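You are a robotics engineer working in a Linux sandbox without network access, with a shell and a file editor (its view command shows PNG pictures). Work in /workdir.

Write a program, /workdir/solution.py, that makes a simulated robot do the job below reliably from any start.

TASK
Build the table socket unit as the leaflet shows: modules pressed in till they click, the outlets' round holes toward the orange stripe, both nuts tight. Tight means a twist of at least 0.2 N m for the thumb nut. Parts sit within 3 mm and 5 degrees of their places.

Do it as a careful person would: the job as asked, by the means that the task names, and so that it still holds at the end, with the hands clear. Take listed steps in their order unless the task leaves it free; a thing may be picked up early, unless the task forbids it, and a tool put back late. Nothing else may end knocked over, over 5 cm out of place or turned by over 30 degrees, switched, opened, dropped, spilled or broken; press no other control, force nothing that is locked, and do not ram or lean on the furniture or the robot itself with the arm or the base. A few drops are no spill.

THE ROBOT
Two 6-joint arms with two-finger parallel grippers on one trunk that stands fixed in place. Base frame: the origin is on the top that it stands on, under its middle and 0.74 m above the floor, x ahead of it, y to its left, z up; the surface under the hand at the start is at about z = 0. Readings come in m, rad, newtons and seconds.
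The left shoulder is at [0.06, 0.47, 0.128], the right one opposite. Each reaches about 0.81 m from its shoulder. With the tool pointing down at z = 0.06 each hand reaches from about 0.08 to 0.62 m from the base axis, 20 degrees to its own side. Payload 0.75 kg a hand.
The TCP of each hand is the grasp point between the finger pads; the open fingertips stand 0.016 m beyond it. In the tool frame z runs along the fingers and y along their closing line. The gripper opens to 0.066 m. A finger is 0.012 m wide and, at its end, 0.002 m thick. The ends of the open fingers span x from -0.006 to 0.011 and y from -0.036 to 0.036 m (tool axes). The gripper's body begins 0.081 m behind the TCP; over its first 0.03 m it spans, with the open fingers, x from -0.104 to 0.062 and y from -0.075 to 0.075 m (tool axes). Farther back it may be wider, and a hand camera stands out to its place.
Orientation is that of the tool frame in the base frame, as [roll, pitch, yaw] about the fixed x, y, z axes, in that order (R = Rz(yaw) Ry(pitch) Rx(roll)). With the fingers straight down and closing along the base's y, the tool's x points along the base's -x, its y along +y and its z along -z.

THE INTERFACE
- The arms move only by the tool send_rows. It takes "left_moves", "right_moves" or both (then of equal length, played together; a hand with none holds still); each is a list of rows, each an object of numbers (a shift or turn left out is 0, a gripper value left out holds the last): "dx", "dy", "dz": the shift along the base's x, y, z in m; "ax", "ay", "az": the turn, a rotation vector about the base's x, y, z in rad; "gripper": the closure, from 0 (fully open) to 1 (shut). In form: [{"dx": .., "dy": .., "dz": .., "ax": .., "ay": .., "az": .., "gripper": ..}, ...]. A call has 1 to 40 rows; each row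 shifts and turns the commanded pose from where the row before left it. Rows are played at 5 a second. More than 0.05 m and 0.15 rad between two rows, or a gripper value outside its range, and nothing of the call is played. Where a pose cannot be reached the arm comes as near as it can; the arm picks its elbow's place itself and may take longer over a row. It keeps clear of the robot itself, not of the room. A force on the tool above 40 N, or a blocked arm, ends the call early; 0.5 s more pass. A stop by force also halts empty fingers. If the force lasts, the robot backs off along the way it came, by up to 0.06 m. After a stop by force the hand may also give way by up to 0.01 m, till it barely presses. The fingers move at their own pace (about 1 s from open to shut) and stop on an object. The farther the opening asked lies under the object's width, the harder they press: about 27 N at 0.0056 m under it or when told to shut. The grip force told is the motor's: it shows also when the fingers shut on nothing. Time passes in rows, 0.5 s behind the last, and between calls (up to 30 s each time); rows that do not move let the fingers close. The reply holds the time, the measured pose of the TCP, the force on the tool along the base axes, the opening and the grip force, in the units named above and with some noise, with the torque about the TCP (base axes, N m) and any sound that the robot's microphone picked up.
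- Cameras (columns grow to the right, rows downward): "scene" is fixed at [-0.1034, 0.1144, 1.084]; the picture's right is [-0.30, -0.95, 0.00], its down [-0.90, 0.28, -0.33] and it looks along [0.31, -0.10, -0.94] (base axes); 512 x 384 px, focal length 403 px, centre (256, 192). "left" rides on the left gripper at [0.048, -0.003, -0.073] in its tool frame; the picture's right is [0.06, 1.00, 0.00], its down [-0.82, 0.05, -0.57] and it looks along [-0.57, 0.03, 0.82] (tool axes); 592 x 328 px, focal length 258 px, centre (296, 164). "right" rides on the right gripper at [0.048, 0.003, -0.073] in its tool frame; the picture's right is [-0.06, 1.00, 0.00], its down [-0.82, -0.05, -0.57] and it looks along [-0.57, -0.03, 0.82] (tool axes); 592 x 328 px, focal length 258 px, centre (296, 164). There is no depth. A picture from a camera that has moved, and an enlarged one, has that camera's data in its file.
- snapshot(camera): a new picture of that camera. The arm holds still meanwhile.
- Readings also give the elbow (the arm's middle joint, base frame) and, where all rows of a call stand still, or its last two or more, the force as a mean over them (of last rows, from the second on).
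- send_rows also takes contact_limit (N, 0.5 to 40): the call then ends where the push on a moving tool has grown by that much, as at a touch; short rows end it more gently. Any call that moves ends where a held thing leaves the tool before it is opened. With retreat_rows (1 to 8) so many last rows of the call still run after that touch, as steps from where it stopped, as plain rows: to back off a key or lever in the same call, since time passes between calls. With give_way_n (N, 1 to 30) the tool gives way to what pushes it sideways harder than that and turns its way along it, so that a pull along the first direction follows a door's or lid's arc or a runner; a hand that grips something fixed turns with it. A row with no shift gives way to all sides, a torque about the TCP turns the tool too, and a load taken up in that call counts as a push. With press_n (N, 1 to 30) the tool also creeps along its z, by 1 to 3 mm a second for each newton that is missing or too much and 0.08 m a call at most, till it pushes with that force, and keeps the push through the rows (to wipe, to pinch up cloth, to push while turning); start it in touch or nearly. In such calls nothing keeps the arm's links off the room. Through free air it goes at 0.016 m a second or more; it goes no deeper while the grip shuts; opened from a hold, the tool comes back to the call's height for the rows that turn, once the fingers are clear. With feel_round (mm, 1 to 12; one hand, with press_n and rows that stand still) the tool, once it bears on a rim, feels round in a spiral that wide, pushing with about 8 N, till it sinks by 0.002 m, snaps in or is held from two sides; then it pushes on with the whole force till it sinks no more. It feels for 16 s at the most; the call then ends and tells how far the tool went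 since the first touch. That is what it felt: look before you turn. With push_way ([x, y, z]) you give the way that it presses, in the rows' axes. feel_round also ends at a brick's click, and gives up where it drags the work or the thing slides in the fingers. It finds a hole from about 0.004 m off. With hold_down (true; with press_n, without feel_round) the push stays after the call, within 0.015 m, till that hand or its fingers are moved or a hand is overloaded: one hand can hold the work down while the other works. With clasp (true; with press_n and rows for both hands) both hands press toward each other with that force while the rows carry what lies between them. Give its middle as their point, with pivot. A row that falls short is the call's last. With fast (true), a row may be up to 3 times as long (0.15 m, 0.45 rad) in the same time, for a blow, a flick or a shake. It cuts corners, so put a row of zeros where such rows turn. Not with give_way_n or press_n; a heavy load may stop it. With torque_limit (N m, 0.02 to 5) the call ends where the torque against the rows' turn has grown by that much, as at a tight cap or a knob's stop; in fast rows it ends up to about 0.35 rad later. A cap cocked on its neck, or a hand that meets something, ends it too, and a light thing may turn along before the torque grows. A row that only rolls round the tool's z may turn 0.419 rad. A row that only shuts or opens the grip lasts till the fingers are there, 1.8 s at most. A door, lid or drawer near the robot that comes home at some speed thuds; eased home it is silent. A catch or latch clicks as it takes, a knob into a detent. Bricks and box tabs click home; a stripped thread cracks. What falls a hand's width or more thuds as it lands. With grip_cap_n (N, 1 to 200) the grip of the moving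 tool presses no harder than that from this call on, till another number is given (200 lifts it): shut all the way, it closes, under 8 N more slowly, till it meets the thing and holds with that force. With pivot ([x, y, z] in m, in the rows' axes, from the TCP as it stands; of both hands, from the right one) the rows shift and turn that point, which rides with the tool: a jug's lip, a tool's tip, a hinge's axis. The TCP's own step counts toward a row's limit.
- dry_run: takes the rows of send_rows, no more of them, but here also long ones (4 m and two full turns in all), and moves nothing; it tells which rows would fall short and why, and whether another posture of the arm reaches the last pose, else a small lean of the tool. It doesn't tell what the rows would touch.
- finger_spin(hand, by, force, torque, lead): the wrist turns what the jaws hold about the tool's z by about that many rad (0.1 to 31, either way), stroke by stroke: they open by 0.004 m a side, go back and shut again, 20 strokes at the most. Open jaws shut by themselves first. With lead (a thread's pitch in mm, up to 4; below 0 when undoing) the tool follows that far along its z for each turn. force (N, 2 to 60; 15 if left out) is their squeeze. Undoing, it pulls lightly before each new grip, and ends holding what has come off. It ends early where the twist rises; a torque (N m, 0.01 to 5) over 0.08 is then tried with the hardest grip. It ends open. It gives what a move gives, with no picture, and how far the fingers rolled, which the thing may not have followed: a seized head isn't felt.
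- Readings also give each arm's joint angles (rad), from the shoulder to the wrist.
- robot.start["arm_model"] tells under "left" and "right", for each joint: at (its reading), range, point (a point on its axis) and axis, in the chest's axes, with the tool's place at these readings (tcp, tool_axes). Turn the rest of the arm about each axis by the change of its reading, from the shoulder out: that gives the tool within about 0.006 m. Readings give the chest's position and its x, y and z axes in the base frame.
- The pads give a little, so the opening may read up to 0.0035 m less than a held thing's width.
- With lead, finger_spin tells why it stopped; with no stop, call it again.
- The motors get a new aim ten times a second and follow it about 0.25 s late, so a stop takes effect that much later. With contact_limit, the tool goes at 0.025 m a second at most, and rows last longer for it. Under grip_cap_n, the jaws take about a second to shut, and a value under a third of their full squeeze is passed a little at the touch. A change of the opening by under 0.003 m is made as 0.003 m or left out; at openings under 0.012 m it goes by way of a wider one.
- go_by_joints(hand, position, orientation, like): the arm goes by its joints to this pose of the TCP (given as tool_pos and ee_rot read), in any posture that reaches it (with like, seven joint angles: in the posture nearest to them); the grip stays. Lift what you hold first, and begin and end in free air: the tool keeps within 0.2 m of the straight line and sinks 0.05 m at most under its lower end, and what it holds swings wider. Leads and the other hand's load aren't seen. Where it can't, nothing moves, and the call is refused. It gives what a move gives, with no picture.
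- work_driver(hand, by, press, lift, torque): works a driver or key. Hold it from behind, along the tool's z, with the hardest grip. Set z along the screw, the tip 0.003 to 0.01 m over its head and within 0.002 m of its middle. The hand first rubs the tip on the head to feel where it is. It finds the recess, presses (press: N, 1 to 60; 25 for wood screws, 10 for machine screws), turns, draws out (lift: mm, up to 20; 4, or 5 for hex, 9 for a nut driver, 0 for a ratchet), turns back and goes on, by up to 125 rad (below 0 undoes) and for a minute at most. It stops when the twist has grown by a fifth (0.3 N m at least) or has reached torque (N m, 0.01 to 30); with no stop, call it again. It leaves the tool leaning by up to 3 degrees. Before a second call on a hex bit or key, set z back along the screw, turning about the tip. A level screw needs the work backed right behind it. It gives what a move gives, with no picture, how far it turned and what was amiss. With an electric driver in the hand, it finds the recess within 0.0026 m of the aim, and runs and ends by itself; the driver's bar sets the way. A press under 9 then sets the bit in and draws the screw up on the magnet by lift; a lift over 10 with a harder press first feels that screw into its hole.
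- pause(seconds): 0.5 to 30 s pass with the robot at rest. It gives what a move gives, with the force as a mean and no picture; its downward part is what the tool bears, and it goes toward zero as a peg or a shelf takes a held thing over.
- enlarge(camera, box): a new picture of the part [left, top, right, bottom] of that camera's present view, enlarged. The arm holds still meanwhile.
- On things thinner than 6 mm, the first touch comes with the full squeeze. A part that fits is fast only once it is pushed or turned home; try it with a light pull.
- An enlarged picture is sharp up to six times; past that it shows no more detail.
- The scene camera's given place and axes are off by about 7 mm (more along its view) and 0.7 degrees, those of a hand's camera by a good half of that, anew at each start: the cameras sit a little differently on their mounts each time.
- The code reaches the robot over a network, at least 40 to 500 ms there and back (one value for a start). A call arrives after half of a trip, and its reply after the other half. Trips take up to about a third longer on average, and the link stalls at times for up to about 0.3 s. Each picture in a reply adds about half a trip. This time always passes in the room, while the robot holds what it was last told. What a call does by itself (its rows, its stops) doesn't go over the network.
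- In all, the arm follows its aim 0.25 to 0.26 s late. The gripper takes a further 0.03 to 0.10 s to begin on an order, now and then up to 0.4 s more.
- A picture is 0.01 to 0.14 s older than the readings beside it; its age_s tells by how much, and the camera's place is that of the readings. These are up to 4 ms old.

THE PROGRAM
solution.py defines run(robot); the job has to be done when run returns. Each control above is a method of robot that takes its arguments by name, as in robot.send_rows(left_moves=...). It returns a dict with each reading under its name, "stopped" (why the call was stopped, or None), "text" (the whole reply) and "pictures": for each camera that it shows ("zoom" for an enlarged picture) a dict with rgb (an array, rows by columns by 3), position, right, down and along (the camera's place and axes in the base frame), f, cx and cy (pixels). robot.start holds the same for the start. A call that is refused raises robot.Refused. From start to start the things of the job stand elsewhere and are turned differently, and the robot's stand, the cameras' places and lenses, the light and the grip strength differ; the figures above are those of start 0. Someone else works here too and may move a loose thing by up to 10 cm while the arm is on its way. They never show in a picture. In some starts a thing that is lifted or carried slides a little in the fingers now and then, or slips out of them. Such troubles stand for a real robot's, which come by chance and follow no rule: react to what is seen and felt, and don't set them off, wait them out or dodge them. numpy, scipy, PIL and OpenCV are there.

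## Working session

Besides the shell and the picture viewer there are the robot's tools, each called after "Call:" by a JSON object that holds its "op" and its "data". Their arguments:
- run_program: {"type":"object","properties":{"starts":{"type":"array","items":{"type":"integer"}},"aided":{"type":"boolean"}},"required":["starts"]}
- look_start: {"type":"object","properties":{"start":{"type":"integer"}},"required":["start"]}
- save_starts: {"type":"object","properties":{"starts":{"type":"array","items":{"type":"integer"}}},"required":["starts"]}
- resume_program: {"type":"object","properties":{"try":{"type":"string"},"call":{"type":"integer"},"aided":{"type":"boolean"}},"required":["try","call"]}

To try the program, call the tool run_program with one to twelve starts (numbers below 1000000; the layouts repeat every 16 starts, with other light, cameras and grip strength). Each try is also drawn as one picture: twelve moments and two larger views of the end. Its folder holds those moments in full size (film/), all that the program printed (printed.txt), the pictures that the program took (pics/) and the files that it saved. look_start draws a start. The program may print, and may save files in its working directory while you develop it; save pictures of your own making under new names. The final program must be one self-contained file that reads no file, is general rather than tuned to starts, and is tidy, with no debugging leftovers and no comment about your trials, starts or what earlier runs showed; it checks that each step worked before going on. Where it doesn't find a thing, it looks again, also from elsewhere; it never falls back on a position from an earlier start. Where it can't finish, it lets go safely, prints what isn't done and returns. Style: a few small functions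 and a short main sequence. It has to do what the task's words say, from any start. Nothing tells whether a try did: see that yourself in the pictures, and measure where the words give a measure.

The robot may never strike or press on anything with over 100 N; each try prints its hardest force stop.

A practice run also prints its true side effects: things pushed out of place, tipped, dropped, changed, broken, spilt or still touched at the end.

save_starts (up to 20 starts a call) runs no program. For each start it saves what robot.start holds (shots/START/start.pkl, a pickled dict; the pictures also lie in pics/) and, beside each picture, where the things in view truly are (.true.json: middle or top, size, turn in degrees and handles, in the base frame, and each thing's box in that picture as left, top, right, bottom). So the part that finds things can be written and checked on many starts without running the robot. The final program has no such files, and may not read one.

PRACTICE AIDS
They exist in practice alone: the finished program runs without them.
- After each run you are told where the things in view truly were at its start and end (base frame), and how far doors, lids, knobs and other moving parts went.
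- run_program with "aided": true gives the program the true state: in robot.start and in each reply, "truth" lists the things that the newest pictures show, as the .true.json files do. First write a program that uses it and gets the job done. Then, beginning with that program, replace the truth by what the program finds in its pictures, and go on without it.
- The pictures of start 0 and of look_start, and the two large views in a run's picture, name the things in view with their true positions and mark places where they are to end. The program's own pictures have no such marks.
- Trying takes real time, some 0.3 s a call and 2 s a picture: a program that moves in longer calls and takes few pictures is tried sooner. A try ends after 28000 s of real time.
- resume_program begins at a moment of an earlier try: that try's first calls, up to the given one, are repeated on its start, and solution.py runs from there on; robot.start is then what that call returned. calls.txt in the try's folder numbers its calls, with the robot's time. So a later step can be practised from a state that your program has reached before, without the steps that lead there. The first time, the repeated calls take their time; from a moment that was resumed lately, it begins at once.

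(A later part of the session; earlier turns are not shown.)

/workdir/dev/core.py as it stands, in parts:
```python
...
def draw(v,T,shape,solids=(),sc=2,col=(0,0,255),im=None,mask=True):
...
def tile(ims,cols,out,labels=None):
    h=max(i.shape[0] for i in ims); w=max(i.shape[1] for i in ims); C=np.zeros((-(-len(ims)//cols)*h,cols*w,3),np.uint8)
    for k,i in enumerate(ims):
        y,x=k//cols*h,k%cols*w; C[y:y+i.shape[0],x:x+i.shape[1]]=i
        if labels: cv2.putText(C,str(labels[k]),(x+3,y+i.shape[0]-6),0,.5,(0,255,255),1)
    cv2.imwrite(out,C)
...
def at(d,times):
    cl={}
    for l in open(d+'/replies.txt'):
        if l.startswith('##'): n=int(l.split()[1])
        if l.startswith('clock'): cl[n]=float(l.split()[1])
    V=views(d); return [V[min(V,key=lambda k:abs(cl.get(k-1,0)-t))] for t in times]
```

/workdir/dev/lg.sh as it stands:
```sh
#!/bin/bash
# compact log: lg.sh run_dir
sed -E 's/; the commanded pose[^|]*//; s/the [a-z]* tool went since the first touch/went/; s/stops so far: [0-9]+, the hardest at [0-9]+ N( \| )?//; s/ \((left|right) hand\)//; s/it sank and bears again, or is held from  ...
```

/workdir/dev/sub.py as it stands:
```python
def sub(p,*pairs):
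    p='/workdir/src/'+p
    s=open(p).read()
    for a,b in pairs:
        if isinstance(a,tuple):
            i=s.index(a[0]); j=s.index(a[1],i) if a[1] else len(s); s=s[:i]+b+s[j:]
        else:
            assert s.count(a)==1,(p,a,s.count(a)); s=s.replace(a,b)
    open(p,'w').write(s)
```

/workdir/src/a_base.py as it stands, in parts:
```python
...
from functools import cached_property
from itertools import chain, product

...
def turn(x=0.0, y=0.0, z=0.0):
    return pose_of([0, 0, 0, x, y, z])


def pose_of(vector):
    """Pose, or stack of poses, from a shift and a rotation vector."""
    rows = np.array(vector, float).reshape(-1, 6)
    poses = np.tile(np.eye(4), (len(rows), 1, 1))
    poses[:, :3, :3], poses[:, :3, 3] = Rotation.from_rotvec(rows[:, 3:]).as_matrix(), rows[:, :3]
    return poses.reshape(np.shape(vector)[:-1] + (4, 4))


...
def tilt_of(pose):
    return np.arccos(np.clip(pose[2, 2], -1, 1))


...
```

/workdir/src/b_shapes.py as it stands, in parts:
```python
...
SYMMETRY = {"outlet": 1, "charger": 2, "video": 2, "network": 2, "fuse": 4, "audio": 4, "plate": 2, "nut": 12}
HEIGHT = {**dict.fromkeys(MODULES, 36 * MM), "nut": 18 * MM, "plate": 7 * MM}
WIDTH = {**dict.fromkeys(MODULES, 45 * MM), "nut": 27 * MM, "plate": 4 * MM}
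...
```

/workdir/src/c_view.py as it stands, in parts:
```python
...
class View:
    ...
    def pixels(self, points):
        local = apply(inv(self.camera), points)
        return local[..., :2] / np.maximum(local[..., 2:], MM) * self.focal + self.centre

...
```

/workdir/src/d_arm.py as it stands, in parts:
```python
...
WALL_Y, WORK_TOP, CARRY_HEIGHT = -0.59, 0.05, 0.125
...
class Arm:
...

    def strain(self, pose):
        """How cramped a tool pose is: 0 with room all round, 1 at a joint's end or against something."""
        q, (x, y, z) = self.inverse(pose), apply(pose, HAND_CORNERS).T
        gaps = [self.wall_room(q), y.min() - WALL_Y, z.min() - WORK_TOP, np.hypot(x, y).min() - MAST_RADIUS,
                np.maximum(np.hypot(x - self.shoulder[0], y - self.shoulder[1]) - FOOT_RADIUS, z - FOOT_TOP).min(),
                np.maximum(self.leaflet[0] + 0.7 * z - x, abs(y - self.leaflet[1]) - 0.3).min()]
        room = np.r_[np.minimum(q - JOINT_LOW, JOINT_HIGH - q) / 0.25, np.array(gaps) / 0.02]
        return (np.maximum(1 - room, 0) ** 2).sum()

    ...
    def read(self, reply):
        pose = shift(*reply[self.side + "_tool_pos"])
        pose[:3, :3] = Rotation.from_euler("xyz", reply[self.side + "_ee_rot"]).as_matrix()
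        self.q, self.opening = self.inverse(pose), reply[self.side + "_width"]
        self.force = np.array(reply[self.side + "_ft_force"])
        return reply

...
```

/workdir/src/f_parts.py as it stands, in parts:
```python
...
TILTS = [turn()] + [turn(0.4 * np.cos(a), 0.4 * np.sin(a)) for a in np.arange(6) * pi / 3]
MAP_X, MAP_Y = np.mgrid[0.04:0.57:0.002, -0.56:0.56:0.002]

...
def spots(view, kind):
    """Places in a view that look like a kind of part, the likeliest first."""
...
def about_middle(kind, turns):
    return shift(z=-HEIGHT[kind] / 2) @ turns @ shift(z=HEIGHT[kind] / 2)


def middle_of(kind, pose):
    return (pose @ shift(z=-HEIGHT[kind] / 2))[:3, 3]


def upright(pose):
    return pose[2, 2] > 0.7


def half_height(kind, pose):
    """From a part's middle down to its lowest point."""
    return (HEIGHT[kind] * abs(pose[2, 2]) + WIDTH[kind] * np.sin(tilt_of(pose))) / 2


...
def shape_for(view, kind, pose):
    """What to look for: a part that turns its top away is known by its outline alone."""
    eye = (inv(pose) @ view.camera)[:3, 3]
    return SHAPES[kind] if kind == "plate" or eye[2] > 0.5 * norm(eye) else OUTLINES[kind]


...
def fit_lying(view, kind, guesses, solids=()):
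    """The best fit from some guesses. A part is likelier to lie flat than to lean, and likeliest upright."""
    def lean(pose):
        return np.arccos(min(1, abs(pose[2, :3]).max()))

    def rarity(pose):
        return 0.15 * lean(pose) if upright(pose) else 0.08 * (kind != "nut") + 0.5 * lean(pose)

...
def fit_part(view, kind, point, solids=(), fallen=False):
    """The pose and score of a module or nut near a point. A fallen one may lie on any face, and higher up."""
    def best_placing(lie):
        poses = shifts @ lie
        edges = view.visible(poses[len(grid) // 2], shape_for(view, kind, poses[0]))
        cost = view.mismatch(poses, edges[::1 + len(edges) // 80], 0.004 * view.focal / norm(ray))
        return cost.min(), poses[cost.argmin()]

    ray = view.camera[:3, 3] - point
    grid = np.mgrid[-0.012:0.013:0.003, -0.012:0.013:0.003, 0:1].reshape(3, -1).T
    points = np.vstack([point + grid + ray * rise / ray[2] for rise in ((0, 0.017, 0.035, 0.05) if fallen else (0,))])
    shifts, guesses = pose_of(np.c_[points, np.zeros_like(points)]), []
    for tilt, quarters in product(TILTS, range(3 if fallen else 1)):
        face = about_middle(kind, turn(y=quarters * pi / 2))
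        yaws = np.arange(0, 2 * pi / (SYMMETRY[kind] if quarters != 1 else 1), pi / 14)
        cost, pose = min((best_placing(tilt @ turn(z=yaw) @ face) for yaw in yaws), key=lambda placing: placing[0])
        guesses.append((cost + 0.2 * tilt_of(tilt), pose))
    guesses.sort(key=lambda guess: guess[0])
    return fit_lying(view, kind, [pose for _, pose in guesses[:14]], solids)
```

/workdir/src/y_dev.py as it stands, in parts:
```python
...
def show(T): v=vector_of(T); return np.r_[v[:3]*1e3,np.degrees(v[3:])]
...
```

```bash
cd /workdir; for s in 37 51; do echo "--- $s"; bash dev/lg.sh runs/029_start$s | tac | awk '{print} /DROP/{exit}' | tac | cut -c1-150 | head -40; done
```

```text
--- 37
[467] DROP network 29 [ 289.62 4.46 126.39 -169.05 -60.6 -7.12]
[467] TROUBLE injected
[467] ===== network 3
[484] H [-1.49 -0.1 0.28 -0.07 0.43 -0.04] 0.78
[484] seat [ 1.13 -3.4 12.36 0.41 -3.48 -0.37] 0.25
[494] part network [283.27 -2.61 59. 179.78 0.15 -3.08] 0.66 True True 0.3
[500] stripe 145.39027 6.8185496 0.77 [263.34 20.87 48.28 -0.22 -0.58 -89.77]
[507] part network [279.28 8.55 74.64 179.38 -0.91 -2.92] 0.75 True True 0.3
[517] part network [292.11 -26.46 7.71 168.63 15.57 16.24] 0.71 True False 0.3
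[527] part network [284.7 -25.15 66.11 90.53 1.83 -0.08] 0.75 True True 0.58
[538] part network [ 288.5 -4.1 43. -179.57 -0.37 0.09] 0.61 True True 0.3
[549] stripe 155.78853 8.412058 0.75 [263.4 20.57 48.48 -0.33 -0.63 -89.8 ]
[559] plate [424.17 20.82 25.54 -0.27 0.04 90.2 ] 0.9
[562] part network [ 280.1 -4.44 28.92 -176.84 -2.14 1.01] 0.76 True True 0.3
[562] part fuse [ 250.36 -171.33 50.05 -0.18 -1.34 -88.44] 0.75 False True 0.3
[562] part outlet [ 384.09 -157.81 45.78 -0.01 -0.42 -167.13] 0.89 True True 0.82
[562] part outlet [ 165.21 -317.37 23.82 -147.53 -16. -10.42] 0.3 True True 0.3
[562] part outlet [183.2 -27.73 17.19 13.46 167.78 -12.63] 0.03 True True 0.3
[562] part outlet [ 309.09 -153.46 7.44 1.37 -177.35 -2.31] 0.36 True True 0.3
[562] part nut [ 380.24 -130.2 28.93 35.26 -28.02 -158.72] 0.59 True True 0.25
[562] part nut [ 380.78 -214.56 24.61 3.56 -1.58 -174.91] 0.85 True True 0.25
[562] part nut [ 350.47 80.32 26.36 -1.79 3.02 -156.35] 0.44 False True 0.25
[562] part nut [ 350.08 -153.51 43.08 2.92 4.26 -166.22] 0.66 False True 0.25
[575] part network [295.72 -4.8 44.78 178.8 0.37 0.69] 0.6 True True 0.3
[575] part audio [ 373.67 -364.87 45.39 4.59 20.98 -160.46] 0.9 True True 0.81
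[575] part outlet [ 383.57 -157.93 46.66 0.51 -0.92 -166.7 ] 0.89 True True 0.81
[575] part outlet [ 508.83 -149.72 55.02 -18.08 4.87 -98.77] 0.59 False True 0.43
[575] part outlet [ 348.04 -154.97 31.34 168.89 -6.17 19.88] 0.45 True True 0.3
[575] part outlet [ 368.51 -158.61 21.87 -138.31 -22.48 -7.75] 0.61 True True 0.3
[575] part outlet [ 473.91 -171.97 56.89 17.59 28.52 155.96] 0.59 False True 0.48
[575] part outlet [ 297.29 -224.82 3.05 132.35 120.39 2.83] 0.18 True True 0.3
[575] part outlet [ 374.52 -356.51 9.59 -163.99 -26.09 -4.86] 0.86 False True 0.3
[575] part outlet [ 340.71 -233.66 2.25 8.89 179.4 1.43] 0.21 True True 0.3
[575] part outlet [ 338.98 -276.73 20.98 11.48 -169.94 -13.65] 0.4 True True 0.3
[575] part nut [ 383.82 -132.18 20.11 -22.26 -19.97 -160.82] 0.55 True True 0.25
[575] part nut [ 377.56 -213.2 28.86 8.15 1.73 -171.01] 0.83 True True 0.25
[592] part audio [ 369.24 -363.91 47.17 4.57 20.42 -159.91] 0.71 False True 0.3
[592] part fuse [ 252.2 -173.6 43.04 -2.47 -1.61 -89.56] 0.92 True True 0.86
[592] part outlet [ 381.96 -158.53 46. -0.11 -0.55 -166.57] 0.86 True True 0.74
[592] part outlet [ 213.41 -219.65 9.56 124.36 124.88 3.99] 0.51 True True 0.3
--- 51
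[264] DROP charger 20 [ 223.59 28.86 118.48 -165.26 59.65 -21.51]
[264] TROUBLE injected
[264] ===== charger 1
[281] H [-0.11 0.15 0.28 0.15 0.08 -0. ] 0.76
[281] seat [-1.35 0.05 -8.41 0.41 0.4 -0.01] 0.46
[284] part charger [ 209.27 41.89 39.79 122.58 7.69 -123.94] 0.6 True False 0.21
[290] stripe 164.75536 0 0.88 [192.67 14.1 42.91 2.95 -3.55 -82.47]
[296] part charger [226.52 35.81 7.09 174.49 34.63 -2.18] 0.75 True True 0.3
[300] part charger [ 231.49 30.69 8.2 -177.76 -13.58 3.9 ] 0.56 True False 0.3
[307] part charger [208.58 47.85 9.1 178.95 12.39 0.1 ] 0.83 True True 0.3
[314] part charger [202.29 48.97 77.21 139.66 -5.11 -95.1 ] 0.29 False True 0.3
[320] part charger [203.97 33.17 65.76 178.53 11.6 0.22] 0.65 True True 0.3
[325] stripe 158.23555 0 0.89 [192.72 14.14 43.04 3.05 -3.68 -82.59]
[334] plate [425.81 23.72 19.68 0.09 0.3 90.58] 0.9
[337] part charger [ 228.29 58.11 11.08 -167. -19.57 1.14] 0.56 True False 0.3
[337] part outlet [ 414.9 -171.64 40.98 0.39 0.87 178.06] 0.89 True True 0.77
[337] part outlet [128.13 8.68 18.63 178.73 13.5 5.34] 0.41 False False 0.3
[337] part outlet [ 159.25 -348.79 15.37 -120.69 110.07 5.69] 0.19 True True 0.3
[337] part outlet [ 389.54 51.17 21.73 -106.22 115.24 -52.35] 0.55 False True 0.3
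[337] part outlet [ 155.78 140.22 4.69 24.24 -147.9 -30.33] 0.59 False False 0.3
[337] part nut [ 439.46 -223.23 30.92 -4.99 6.77 -171.06] 0.76 True True 0.25
[337] part nut [ 332.38 -73.47 41.46 41.14 4.76 -156.82] 0.5 True True 0.25
[346] part network [311.74 227.8 38.06 0.72 1.24 103.43] 0.87 True True 0.72
[346] part audio [ 324.75 -249.92 40.27 -0.6 0.28 -138.85] 0.93 True True 0.9
[346] part fuse [ 315.46 -338.66 40.18 0.34 0.65 167.25] 0.87 True True 0.78
[346] part outlet [363.48 129.43 13.84 -37.72 152.27 13.16] 0.33 False False 0.3
[346] part outlet [359.8 -93.04 11.53 164.96 -8.52 22.99] 0.51 False False 0.3
[346] part outlet [387.65 2.07 19.61 -4.13 157.34 15.77] 0.72 False True 0.3
[346] part outlet [ 541.52 50.47 44.01 12.32 18.52 -173.33] 0.55 False True 0.29
[346] part outlet [ 491.68 -144.32 39.67 -1.48 4.11 -18.62] 0.47 False True 0.53
[346] part outlet [ 339.68 -219.91 37.43 -47.59 154.13 -40.83] 0.4 False True 0.3
[346] part outlet [ 351.35 233.05 22.09 99.92 -101.51 -17.42] 0.38 True True 0.3
[346] part outlet [ 235.73 -143.17 42.87 -4.88 26.87 177.42] 0.52 False True 0.3
[346] part nut [308.94 210.8 15.61 1.29 -0.21 179.8 ] 0.52 False True 0.25
[359] part charger [213.63 38.02 45. 159.78 74.42 -0.61] 0.57 True True 0.3
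[359] part audio [ 327.19 -250.36 38.02 0.99 1.35 -137.45] 0.89 True True 0.82
[359] part outlet [ 415.47 -170.93 40.75 1.8 1.44 178.38] 0.89 True True 0.78
[359] part outlet [ 346.91 -101.27 39.16 0.94 -0.01 170.18] 0.42 False True 0.39
[359] part outlet [ 314.32 -93.08 15.74 -178.17 -23.9 4.12] 0.48 True True 0.3
[359] part outlet [ 217.41 -151.77 19.32 -161.12 -1.46 -4.48] 0.56 True True 0.3
```

```bash
cd /workdir; cat > /tmp/v.py <<'E'
exec(open('/workdir/dev/core.py').read())
Vs=at('runs/029_start37',[494,507,527])+at('runs/029_start51',[284,296,307])
ims=[draw(v,None,None,sc=1,mask=False) for v in Vs]
tile(ims,3,'/tmp/a.png',[v.s['n'] for v in Vs])
E
python /tmp/v.py
```

```text
(no output)
```

View /tmp/a.png

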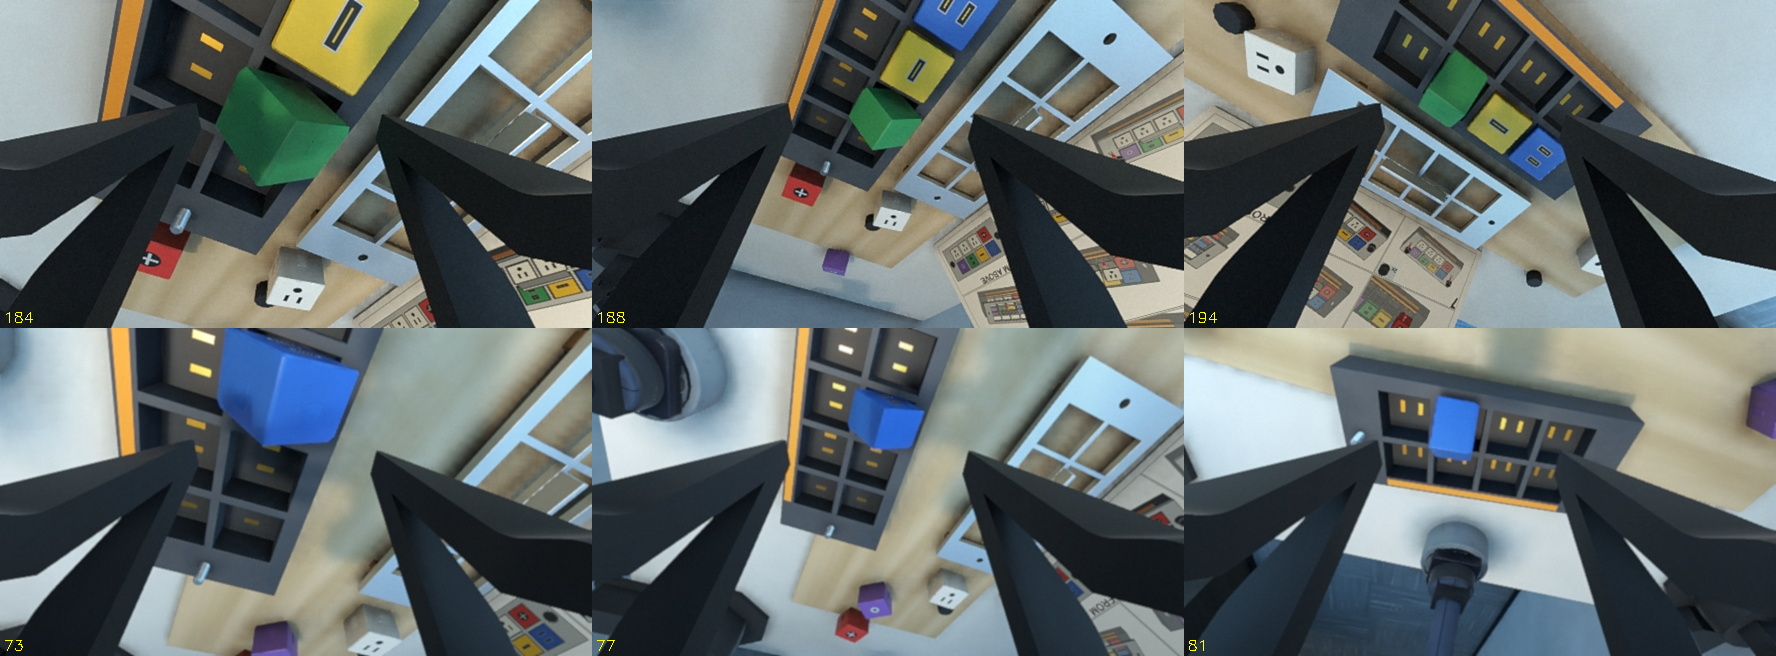

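```bash
cd /workdir; for d in runs/0*_start*; do if [ -f $d/log.txt ]; then n=$(grep -c "TROUBLE.*left the tool\|# [0-9]* send_rows.*left the tool" $d/log.txt); t=$(tail -1 $d/log.txt | cut -d']' -f1 | tr -d '['); echo -n "$d t=$t: "; awk '/=====/{k=$3} /send_rows.*left the tool/{printf "%s@%s ",k,$1}' $d/log.txt; echo; fi; done | awk '$2!="t="' | grep -E "runs/0(19|2[0-9])"
```

```text
runs/019_start14 t=560: 
runs/019_start2 t=598: fuse@[365] 
runs/019_start3 t=526: 
runs/019_start8 t=148: 
runs/020_start2 t=646: 
runs/021_start2 t=960: 
runs/022_start2 t=1088: 
runs/023_start4 t=1007: 
runs/023_start5 t=1998: 
runs/023_start6 t=1685: nut@[1478] nut@[1525] nut@[1566] nut@[1608] nut@[1648] nut@[1685] 
runs/023_start8 t=1131: nut@[940] nut@[976] nut@[1014] nut@[1072] 
runs/024_start5 t=473: 
runs/025_start1 t=1492: 
runs/025_start13 t=1290: 
runs/025_start15 t=1351: 
runs/025_start3 t=1498: outlet@[522] 
runs/025_start4 t=939: 
runs/025_start6 t=1187: outlet@[528] 
runs/025_start7 t=1564: 
runs/025_start8 t=1351: 
runs/026_start3 t=654: 
runs/027_start3 t=724: outlet@[655] 
runs/028_start18 t=1367: 
runs/028_start19 t=1543: 
runs/028_start20 t=1520: 
runs/028_start22 t=1302: 
runs/028_start23 t=1380: 
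runs/028_start25 t=1540: 
runs/028_start26 t=1381: 
runs/028_start27 t=1274: 
runs/028_start28 t=1971: charger@[255] audio@[483] 
runs/028_start29 t=1410: 
runs/028_start30 t=1279: 
runs/028_start31 t=1504: 
runs/029_start34 t=1618: 
runs/029_start37 t=1201: 
runs/029_start40 t=1805: 
runs/029_start42 t=1422: 
runs/029_start43 t=4246: nut@[3226] nut@[3765] 
runs/029_start44 t=3123: network@[386] network@[803] 
runs/029_start46 t=1520: 
runs/029_start47 t=1177: 
runs/029_start48 t=2144: 
runs/029_start49 t=1690: network@[587] fuse@[762] 
runs/029_start51 t=1409: 
runs/029_start55 t=2028: 
```

```bash
cd /workdir; for s in 43 44; do echo "--- $s"; bash dev/lg.sh runs/029_start$s | tac | awk '{print} /DROP/{exit}' | tac | grep -vE "part (outlet|fuse|audio|video|network|charger)" | cut -c1-150 | head -60; done
```

```text
--- 43
[2683] DROP nut 21 [ 294.99 -174.55 125.69 72.55 -162.79 0.1 ]
[2683] TROUBLE injected
[2683] ===== nut 1
[2693] H [-0.07 0.39 0.3 0.25 0.12 -0.04] 0.77
[2693] seat [-1.16 3.8 2.32 2.8 2.69 3.06] 0.21
[2698] part nut [ 317.59 -188.92 13.17 -176.91 -6.55 -14.24] 0.82 True True 0.79
[2707] round [ 316.1 -188.33 11.78 6.19 -179.83 -3.84] 0.71 [-0.04 0.63 -1.28] 0.91
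[2711] round [ 316.11 -188.8 12. -177.53 -6.23 -0.82] 0.7 [-0.09 -0.46 0.22] 0.93
[2711] plan nut 4.68
[2711] right [ 2.06 -3.57 21.2 -80.11 -138.76 -15.57] 0.014 False [ 316.11 -188.8 12. -177.53 -6.23 -0.82]
[2716] pregrasp [ 1.58 -0.98 -0.13 2.93 3.12 -0.12] 0.75
[2726] held [-0.42 0.51 3.11 -2.24 -1.82 0.6 ] 0.73 0.0265
[2726] rest 5.5
[2726] set down [ 238.75 -276.32 40.68 -139.96 80.81 36.2 ] [ 230.14 -262.65 22. -134.23 -0.8 34.29]
[2744] part nut [ 225.21 -255.86 9.36 -177.22 -19.89 -2.57] 0.84 True True 0.85
[2754] round [ 224.26 -255.54 10.29 20.46 -178.25 -1.38] 0.85 [-0.61 0.48 0.94] 0.89
[2758] round [ 224.35 -255.35 10.1 -177.36 -19.7 1.36] 0.83 [ 0.15 0.09 -0.19] 0.91
[2758] plan nut 4.62
[2758] right [ 3.57 -2.06 21.2 -41.04 -153.16 -7.98] 0.014 False [ 224.35 -255.35 10.1 -177.36 -19.7 1.36]
[2763] pregrasp [ 0.48 0.2 0.3 4.17 -0.85 0.17] 0.81
[2773] held [-0.07 0.51 -0.69 -2.77 -0.42 -0.73] 0.72 0.0265
[2773] rest 5.68
[2773] set down [ 237.18 -273.85 38.25 -139.96 80.81 36.2 ] [ 230.16 -262.64 21.99 -134.67 33.62 47.66]
[2792] part nut [ 224.8 -254.12 9.51 -178.15 -6.58 -0.9 ] 0.86 True True 0.83
[2802] round [ 224.48 -253.91 10.63 6.95 -179.36 -0.63] 0.83 [-0.16 0.43 1.12] 0.87
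[2806] round [ 224.33 -253.7 10.05 -179.03 -4.63 0.58] 0.83 [-0.16 0.13 -0.57] 0.9
[2806] plan nut 4.62
[2806] right [ 2.06 -3.57 21.2 -80.11 -138.76 -15.57] 0.014 False [ 224.33 -253.7 10.05 -179.03 -4.63 0.58]
[2812] pregrasp [ 0.7 0.33 0.04 3.58 -1.33 -0.84] 0.81
[2822] held [ 0.49 0.83 0.14 -2.92 1.38 -0.14] 0.72 0.026
[2822] rest 5.84
[2822] set down [ 239.74 -271.8 39.03 -161.72 43.33 41.82] [ 228.16 -265.1 21.65 -135.23 -36.56 44.04]
[2842] part nut [ 227.77 -264.8 9.61 -177.45 -1.2 -3.73] 0.8 True True 0.87
[2851] round [ 226.98 -264.11 10.36 0.97 179.83 2.47] 0.86 [-0.44 0.84 0.76] 0.89
[2864] round [ 227.79 -265.39 10.6 179.72 0.72 0.78] 0.86 [ 0.75 -0.99 0.24] 0.77
[2864] plan nut 4.62
[2864] right [ -2.06 3.57 21.2 144.37 -83.35 28.06] 0.014 False [ 227.79 -265.39 10.6 179.72 0.72 0.78]
[2870] pregrasp [ 0.06 -0.15 0.28 -2.72 2.84 0.3 ] 0.8
[2880] held [-0.46 -0.66 -0.5 1.64 -0.99 0.43] 0.77 0.026
[2880] rest 5.73
[2880] set down [ 236.99 -273.78 38.7 -139.96 80.81 36.2 ] [ 230.55 -262.51 21.85 -0.56 -145. -57.24]
[2903] part nut [ 229.92 -262.47 9.4 -176.69 -1.53 -3.58] 0.81 True True 0.87
[2912] round [ 229.02 -262.25 10.13 -0.59 -179.65 -2.07] 0.81 [-0.48 0.53 0.75] 0.9
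[2925] round [ 229.84 -263.17 10.64 179.98 -0.27 0.05] 0.85 [ 0.76 -0.71 0.52] 0.77
[2925] plan nut 4.62
[2925] right [ -2.06 3.57 21.2 144.37 -83.35 28.06] 0.014 False [ 229.84 -263.17 10.64 179.98 -0.27 0.05]
[2931] pregrasp [-0.78 -0.14 0.37 -2.79 1.22 -0.35] 0.81
[2940] held [ 0.26 0.23 0.64 1.84 0.08 -0.55] 0.73 0.026
[2940] rest 5.7
[2940] set down [ 240.64 -272.31 38.6 -161.72 43.33 41.82] [ 227.95 -265.11 21.91 36.94 -133.14 -44.36]
[2965] part nut [ 222.91 -264.72 9.75 -176.88 -8.14 -3.42] 0.8 True True 0.87
[2974] round [ 222.22 -264.59 10.47 5.68 -179.26 -2.29] 0.84 [-0.26 0.38 0.73] 0.9
[2987] round [ 222.81 -265.86 10.37 179.65 5.79 -0.22] 0.85 [ 0.5 -1.01 -0.09] 0.85
[2987] plan nut 4.64
[2987] right [ 3.57 -2.06 21.2 -41.04 -153.16 -7.98] 0.014 False [ 222.81 -265.86 10.37 179.65 5.79 -0.22]
[2997] pregrasp [ 0.98 -0.67 0.56 3.33 2.31 -0.82] 0.8
[3007] held [-0.32 0.27 2.05 -2.23 -0.76 0.15] 0.76 0.0265
[3007] rest 5.5
[3007] set down [ 241.43 -272.68 39.8 -161.72 43.33 41.82] [ 227.76 -265.24 22.08 -145.02 -1.2 60.8 ]
[3027] part nut [ 219.8 -264.33 9.88 -169.08 -51.92 -3.74] 0.79 True True 0.84
--- 44
[1749] DROP nut 4 [ 267.91 -194.7 125.35 -128.27 122.72 0.85]
[1749] TROUBLE injected
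[1749] ===== nut 2
[1757] H [ 0.24 -0.17 0.13 0.11 -0.09 0.01] 0.79
[1757] seat [ 0.53 0.17 7.59 0.89 0.15 -2.21] 0.15
[1768] stripe 0 0 0.83 [261.92 -72.23 45.63 -0.09 -0.35 -88.06]
[1776] part nut [ 275.7 -231.97 88.38 -12.75 17.99 -176.49] 0.35 True False 0.25
[1776] part nut [297.83 -97.96 53.15 69.51 -69.19 69.58] 0.58 False False 0.25
[1786] part nut [ 395.35 -194.09 19.25 -30.51 -85.7 -30.87] 0.85 True True 0.25
[1786] part nut [ 288.87 -108.4 79.22 0.41 1.03 -165.12] 0.33 False True 0.25
[1795] part nut [ 395.36 -203.2 47.07 8.89 -2.4 -161.7 ] 0.53 True False 0.25
[1803] part nut [ 256.42 -217.61 17.02 -124.05 -7. -124.4 ] 0.29 False False 0.25
[1803] part nut [ 324.67 -195.39 72.76 10.01 -44.56 166.93] 0.53 False True 0.25
[1818] stripe 0 25.267633 0.7 [258.68 -71.39 51.18 -2.2 1.47 -88.21]
[1831] part nut [ 398.47 -195.39 16.52 -103.37 37.43 105.07] 0.87 True True 0.25
[1831] part nut [ 264.8 -85.9 79.25 125.02 3.98 -127.69] 0.48 False True 0.25
[1831] part nut [ 250.96 -59.49 87.43 31.91 27.62 -149.2 ] 0.53 False False 0.25
[1831] part nut [255.3 -5.86 71.61 -8.53 67.6 -8.51] 0.48 False True 0.25
[1866] part nut [ 397.05 -193.93 16.39 -31.2 -86.17 -30.09] 0.84 True True 0.25
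[1884] part nut [ 394.29 -193.07 20.28 -105.6 38.93 102.45] 0.68 True True 0.25
[1884] part nut [231.75 -20.62 65.04 149.79 27.63 -16.9 ] 0.32 True True 0.5
[1910] part nut [ 219.72 -239.18 50.85 97.63 -44.73 100.09] 0.35 True True 0.25
[1931] part nut [ 315.76 -208.32 35.77 -0.41 0.46 -175.86] 0.53 True False 0.25
[1988] part nut [ 257.02 51.61 71.98 -1.07 -0.35 -161.55] 0.52 True False 0.25
[1988] part nut [217.91 92.88 69.45 -3.32 1.26 177.78] 0.32 True False 0.25
[1988] part nut [ 238.88 -21.67 35. -120.48 -13.57 -120.48] 0.0 False False 0.25
[2008] part nut [ 247.83 62.36 36.35 126.77 0.38 -127.06] 0.49 True False 0.25
[2029] part nut [ 392.23 -188.13 24.28 -31.15 -85.28 -28.65] 0.8 True True 0.25
[2050] part nut [246.89 51.12 70.66 -95.85 -4.73 135.55] 0.73 True False 0.25
[2050] part nut [198.35 65.94 50.88 -68.45 68.73 70.38] 0.54 False False 0.25
[2050] part nut [ 230.97 4.35 89.29 -28.96 13.46 -151.8 ] 0.4 False True 0.25
[2072] part nut [ 409.29 -195.93 15.58 16.02 24.21 174.79] 0.54 True True 0.25
[2080] stripe 0 0 0.82 [261.67 -72.16 45.8 -0.11 -0.33 -88.02]
[2088] part nut [ 407.7 -205.1 22.74 101.95 -38.32 106.35] 0.66 True True 0.25
[2093] part nut [ 384.55 -203.53 41.87 2.57 -89.16 2.89] 0.55 True False 0.25
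[2102] part nut [ 395.2 -193.67 20.27 -33.26 -86.68 -32.55] 0.78 True True 0.25
[2102] part nut [ 335.67 -195.74 32.94 11.74 -30.05 171.48] 0.4 True False 0.25
[2113] part nut [ 395.01 -193. 20.48 -31.75 -87.23 -31.29] 0.53 True True 0.25
[2121] part nut [ 359.18 -213.88 85.35 17.33 25.81 -146.38] 0.52 True False 0.25
[2121] part nut [ 350.71 -116.56 64.17 68.49 -70.74 69.22] 0.56 True False 0.25
[2121] part nut [ 317.76 -131.26 33.62 0.43 0.28 -173.4 ] 0.39 True False 0.25
[2121] part nut [ 394.07 -192.19 19.95 -32.88 -85. -32.82] 0.79 True True 0.67
[2138] part nut [ 409.13 -196.8 14.53 -10.86 -10.25 -143.39] 0.56 True True 0.25
[2138] TROUBLE no loose nut is to be seen
[2138] ===== nut 3
[2145] H [ 0.16 0.18 -0.1 -0.22 0.21 0.03] 0.78
[2145] seat [-0.46 -0.28 3.79 0.16 1.44 -1.74] 0.16
[2158] stripe 0 25.514992 0.72 [259.06 -71.25 51.8 -2.64 1.77 -88. ]
[2170] part nut [ 396.93 -194.13 18.39 -33.13 -84.88 -30.61] 0.88 True True 0.25
[2170] part nut [ 268.08 -99.47 85.69 -29.95 -19.54 -159.76] 0.54 False False 0.25
[2170] part nut [255.46 10.13 72.39 3.04 69.14 -2.34] 0.34 False True 0.25
[2200] part nut [ 397.2 -193.67 16.56 -30.56 -85.96 -30.04] 0.79 True True 0.25
[2200] part nut [ 266.33 -101.46 67.53 19.97 0.53 -161.2 ] 0.48 False False 0.25
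[2218] part nut [ 393.8 -193.14 21.74 -32.81 -86.6 -32.49] 0.8 True True 0.25
[2218] part nut [235.9 -29.46 87.98 -1.11 -91.46 6.85] 0.46 False True 0.25
[2244] part nut [ 209.53 -202.76 32.01 3.24 -0.05 172.19] 0.52 False False 0.25
[2244] part nut [ 282.6 -123.89 82.78 -45.17 -27.13 -167.96] 0.46 False True 0.25
[2268] part nut [ 298.93 -206.89 31.47 0.53 -0.36 -144.92] 0.37 True False 0.25
[2322] part nut [ 257.38 50.47 71.16 0.96 4.4 -161.67] 0.53 True False 0.25
[2322] part nut [ 254.72 90.34 64.08 1.43 -0.27 -174.02] 0.28 True False 0.25
```

```bash
cd /workdir; cat > /tmp/v.py <<'E'
exec(open('/workdir/dev/core.py').read())
Vs=at('runs/029_start44',[1786,1795,2072,2113,2138])+at('runs/029_start47',[1034,1045,1070])+at('runs/029_start40',[1316])
ims=[draw(v,None,None,sc=1,mask=False) for v in Vs]
tile(ims,3,'/tmp/a.png',[v.s['n'] for v in Vs])
E
python /tmp/v.py
```

```text
(no output)
```

View /tmp/a.png

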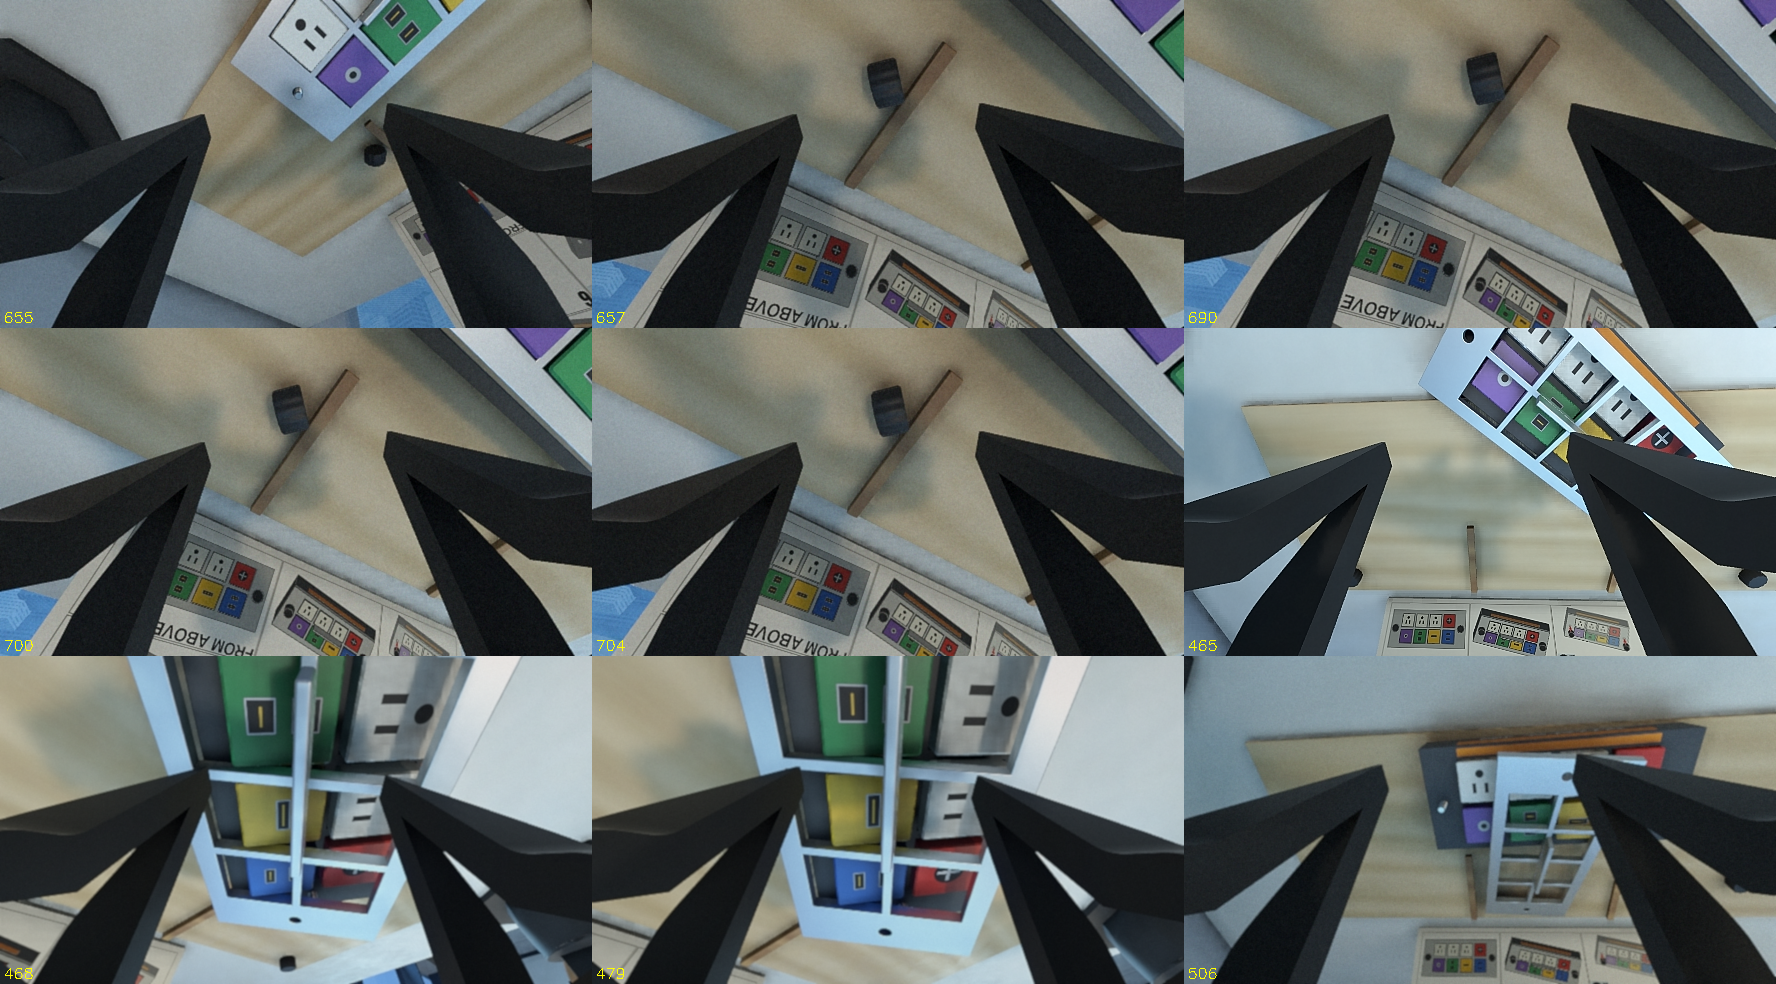

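```bash
cd /workdir; cat > /tmp/v.py <<'E'
exec(open('/workdir/dev/core.py').read())
Vs=at('runs/029_start44',[1795,2072,2113,2138]); ims=[]
true=pose_of(np.r_[.396,-.194,.019,np.radians([-31,-86,-31])])
for v in Vs[:3]:
    sp=[p for p in spots(v,'nut')]; print([ (p*1e3).round() for p in sp])
    p=min(sp,key=lambda p:norm(p[:2]-[.4,-.194]))
    P,s=fit_part(v,'nut',p,(),True); print(show(P),s, middle_of('nut',P))
    Q,s2=fit_lying(v,'nut',[true]*4); print(show(Q),s2,middle_of('nut',Q))
    for X in (P,Q):
        im=draw(v,X,shape_for(v,'nut',X),sc=6,mask=False); c=(v.pixels(middle_of('nut',Q)[None])[0]*6).astype(int)
        g=cv2.LUT(im,np.uint8(np.clip(np.arange(256)*2.,0,255)))
        ims.append(g[c[1]-220:c[1]+220,c[0]-250:c[0]+250])
tile(ims[::2]+ims[1::2],3,'/tmp/a.png')
E
python /tmp/v.py
```

```text
[array([ 404., -196.,   27.]), array([568.,  10.,  27.]), array([538., -92.,  27.]), array([ 324., -130.,   27.])]
[ 395.32 -203.1    46.8    10.1    -2.88 -160.26] 0.5319148936170213 [ 0.4  -0.2   0.04]
[ 394.78 -193.43   20.91 -105.3    38.32  102.86] 0.5189620758483033 [ 0.4  -0.2   0.02]
[array([ 402., -196.,   27.]), array([568.,  10.,  27.]), array([538., -92.,  27.]), array([ 322., -102.,   27.])]
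[ 406.22 -198.48   19.47   -2.6    -5.41 -162.46] 0.46649145860709595 [ 0.41 -0.2   0.01]
[ 405.12 -209.1    20.03  103.53  -38.52  103.61] 0.36203522504892366 [ 0.4  -0.2   0.02]
[array([ 402., -196.,   27.]), array([568.,  12.,  27.]), array([538., -90.,  27.]), array([ 324., -130.,   27.])]
[ 395.03 -192.97   20.38  -31.75  -87.21  -31.35] 0.5426356589147286 [ 0.4  -0.2   0.02]
[ 394.88 -193.21   20.99 -104.93   41.94  104.72] 0.5970149253731343 [ 0.4  -0.2   0.02]
```

View /tmp/a.png

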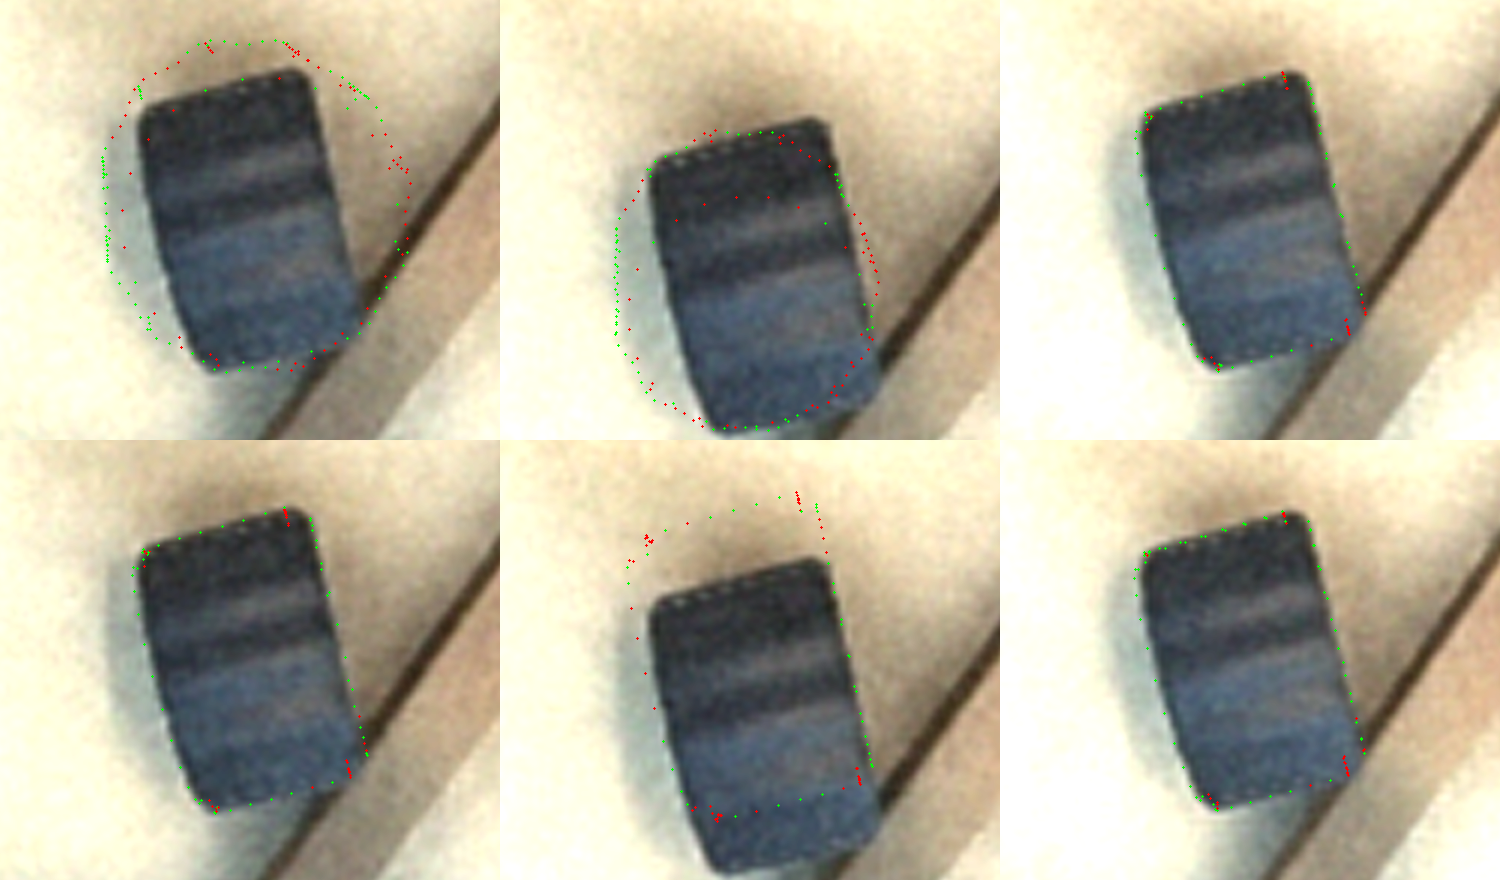

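```bash
cd /workdir; cp -r src /tmp/src_029; python - <<'E'
exec(open('dev/sub.py').read())
sub('a_base.py',("from itertools import chain, product","from itertools import chain, cycle, product"))
sub('d_arm.py',("def strain(self, pose):","def strain(self, pose, floor=WORK_TOP):"),("z.min() - WORK_TOP","z.min() - floor"))
sub('f_parts.py',
("MAP_X, MAP_Y =","LIES = [turn(), turn(y=pi), turn(y=pi / 2), turn(y=pi / 2) @ turn(z=pi / 4)]          # the last: wedged in a bay\nMAP_X, MAP_Y ="),
("    return (HEIGHT[kind] * abs(pose[2, 2]) + WIDTH[kind] * np.sin(tilt_of(pose))) / 2",
 "    return (HEIGHT[kind] * abs(pose[2, 2]) + WIDTH[kind] * norm(pose[2, :2], 2 if kind == \"nut\" else 1)) / 2"),
("        return 0.15 * lean(pose) if upright(pose) else 0.08 * (kind != \"nut\") + 0.5 * lean(pose)",
 "        fallen = 0.08 * (kind != \"nut\") + 0.5 * min(lean(pose), 0.1 + abs(pose[2, 2]))\n        return 0.15 * lean(pose) if upright(pose) else fallen"),
(("    for tilt, quarters in product(TILTS","        guesses.append"),
'''    for tilt, lie in product(TILTS, LIES if fallen else LIES[:1]):
        yaws = np.arange(0, 2 * pi / (SYMMETRY[kind] if abs(lie[2, 2]) > 0.5 else 1), pi / 14)
        cost, pose = min((best_placing(tilt @ turn(z=yaw) @ about_middle(kind, lie)) for yaw in yaws), key=itemgetter(0))
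'''))
sub('a_base.py',("from itertools import chain, cycle, product\n","from itertools import chain, cycle, product\nfrom operator import itemgetter\n"))
E
grep -n "lambda \w*: \w*\[[0-9]\]" src/*.py; cat dev/t31.py
```

```text
src/c_view.py:133:    return max((fit(view, shape, guess, sigma, solids) for guess in guesses), key=lambda found: found[1])
src/c_view.py:143:    return max(fits, key=lambda found: found[1] + 0.04 * (found is fits[0]))
src/f_parts.py:113:    return right_way(view, kind, max(fits, key=lambda found: found[1] - rarity(found[0]))[0], solids)
src/f_parts.py:132:    guesses.sort(key=lambda guess: guess[0])
src/h_handle.py:53:    log("plan", kind, round(min(options, key=lambda option: option[0])[0], 2))
src/h_handle.py:54:    return min(options, key=lambda option: option[0])[1:]
src/h_handle.py:103:    log("   rest", round(min(options, key=lambda option: option[0])[0], 2))
src/h_handle.py:104:    return min(options, key=lambda option: option[0])[1]
exec(open('/workdir/dev/core.py').read())
import time
V=views('/workdir/runs/024_start5')
cases=[('nut',(18,20,23,26),(.419,.293,.023),90),('nut',(42,44,47),(.418,.286,.018),0),('outlet',(65,67,70),(.289,.289,.032),90),('nut',(89,91,94,97),(.32,-.255,.023),90),('nut',(113,115,118),(.32,-.251,.018),180),('charger',(136,138,141,144),(.408,-.282,.032),90),('charger',(159,161,164),(.408,-.262,.027),180)]
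for kind,ns,c,tilt in cases:
    out=[]
    for n in ns:
        v=V[n]; S=[p for p in spots(v,kind) if norm(p[:2]-c[:2])<.04]
        if not S: out.append(f'{n} nospot'); continue
        t=time.time(); T,s=fit_part(v,kind,S[0],(),True)
        out.append(f'{n} s{s:.2f} t{np.degrees(tilt_of(T)):.0f} d{np.round((middle_of(kind,T)-c)*1e3).astype(int)} sp{norm(S[0][:2]-c[:2])*1e3:.0f} {"ok" if colour_fits(v,kind,T) else "BADCOL"}')
    print(kind,tilt,' | '.join(out),round(time.time()-t,1))
```

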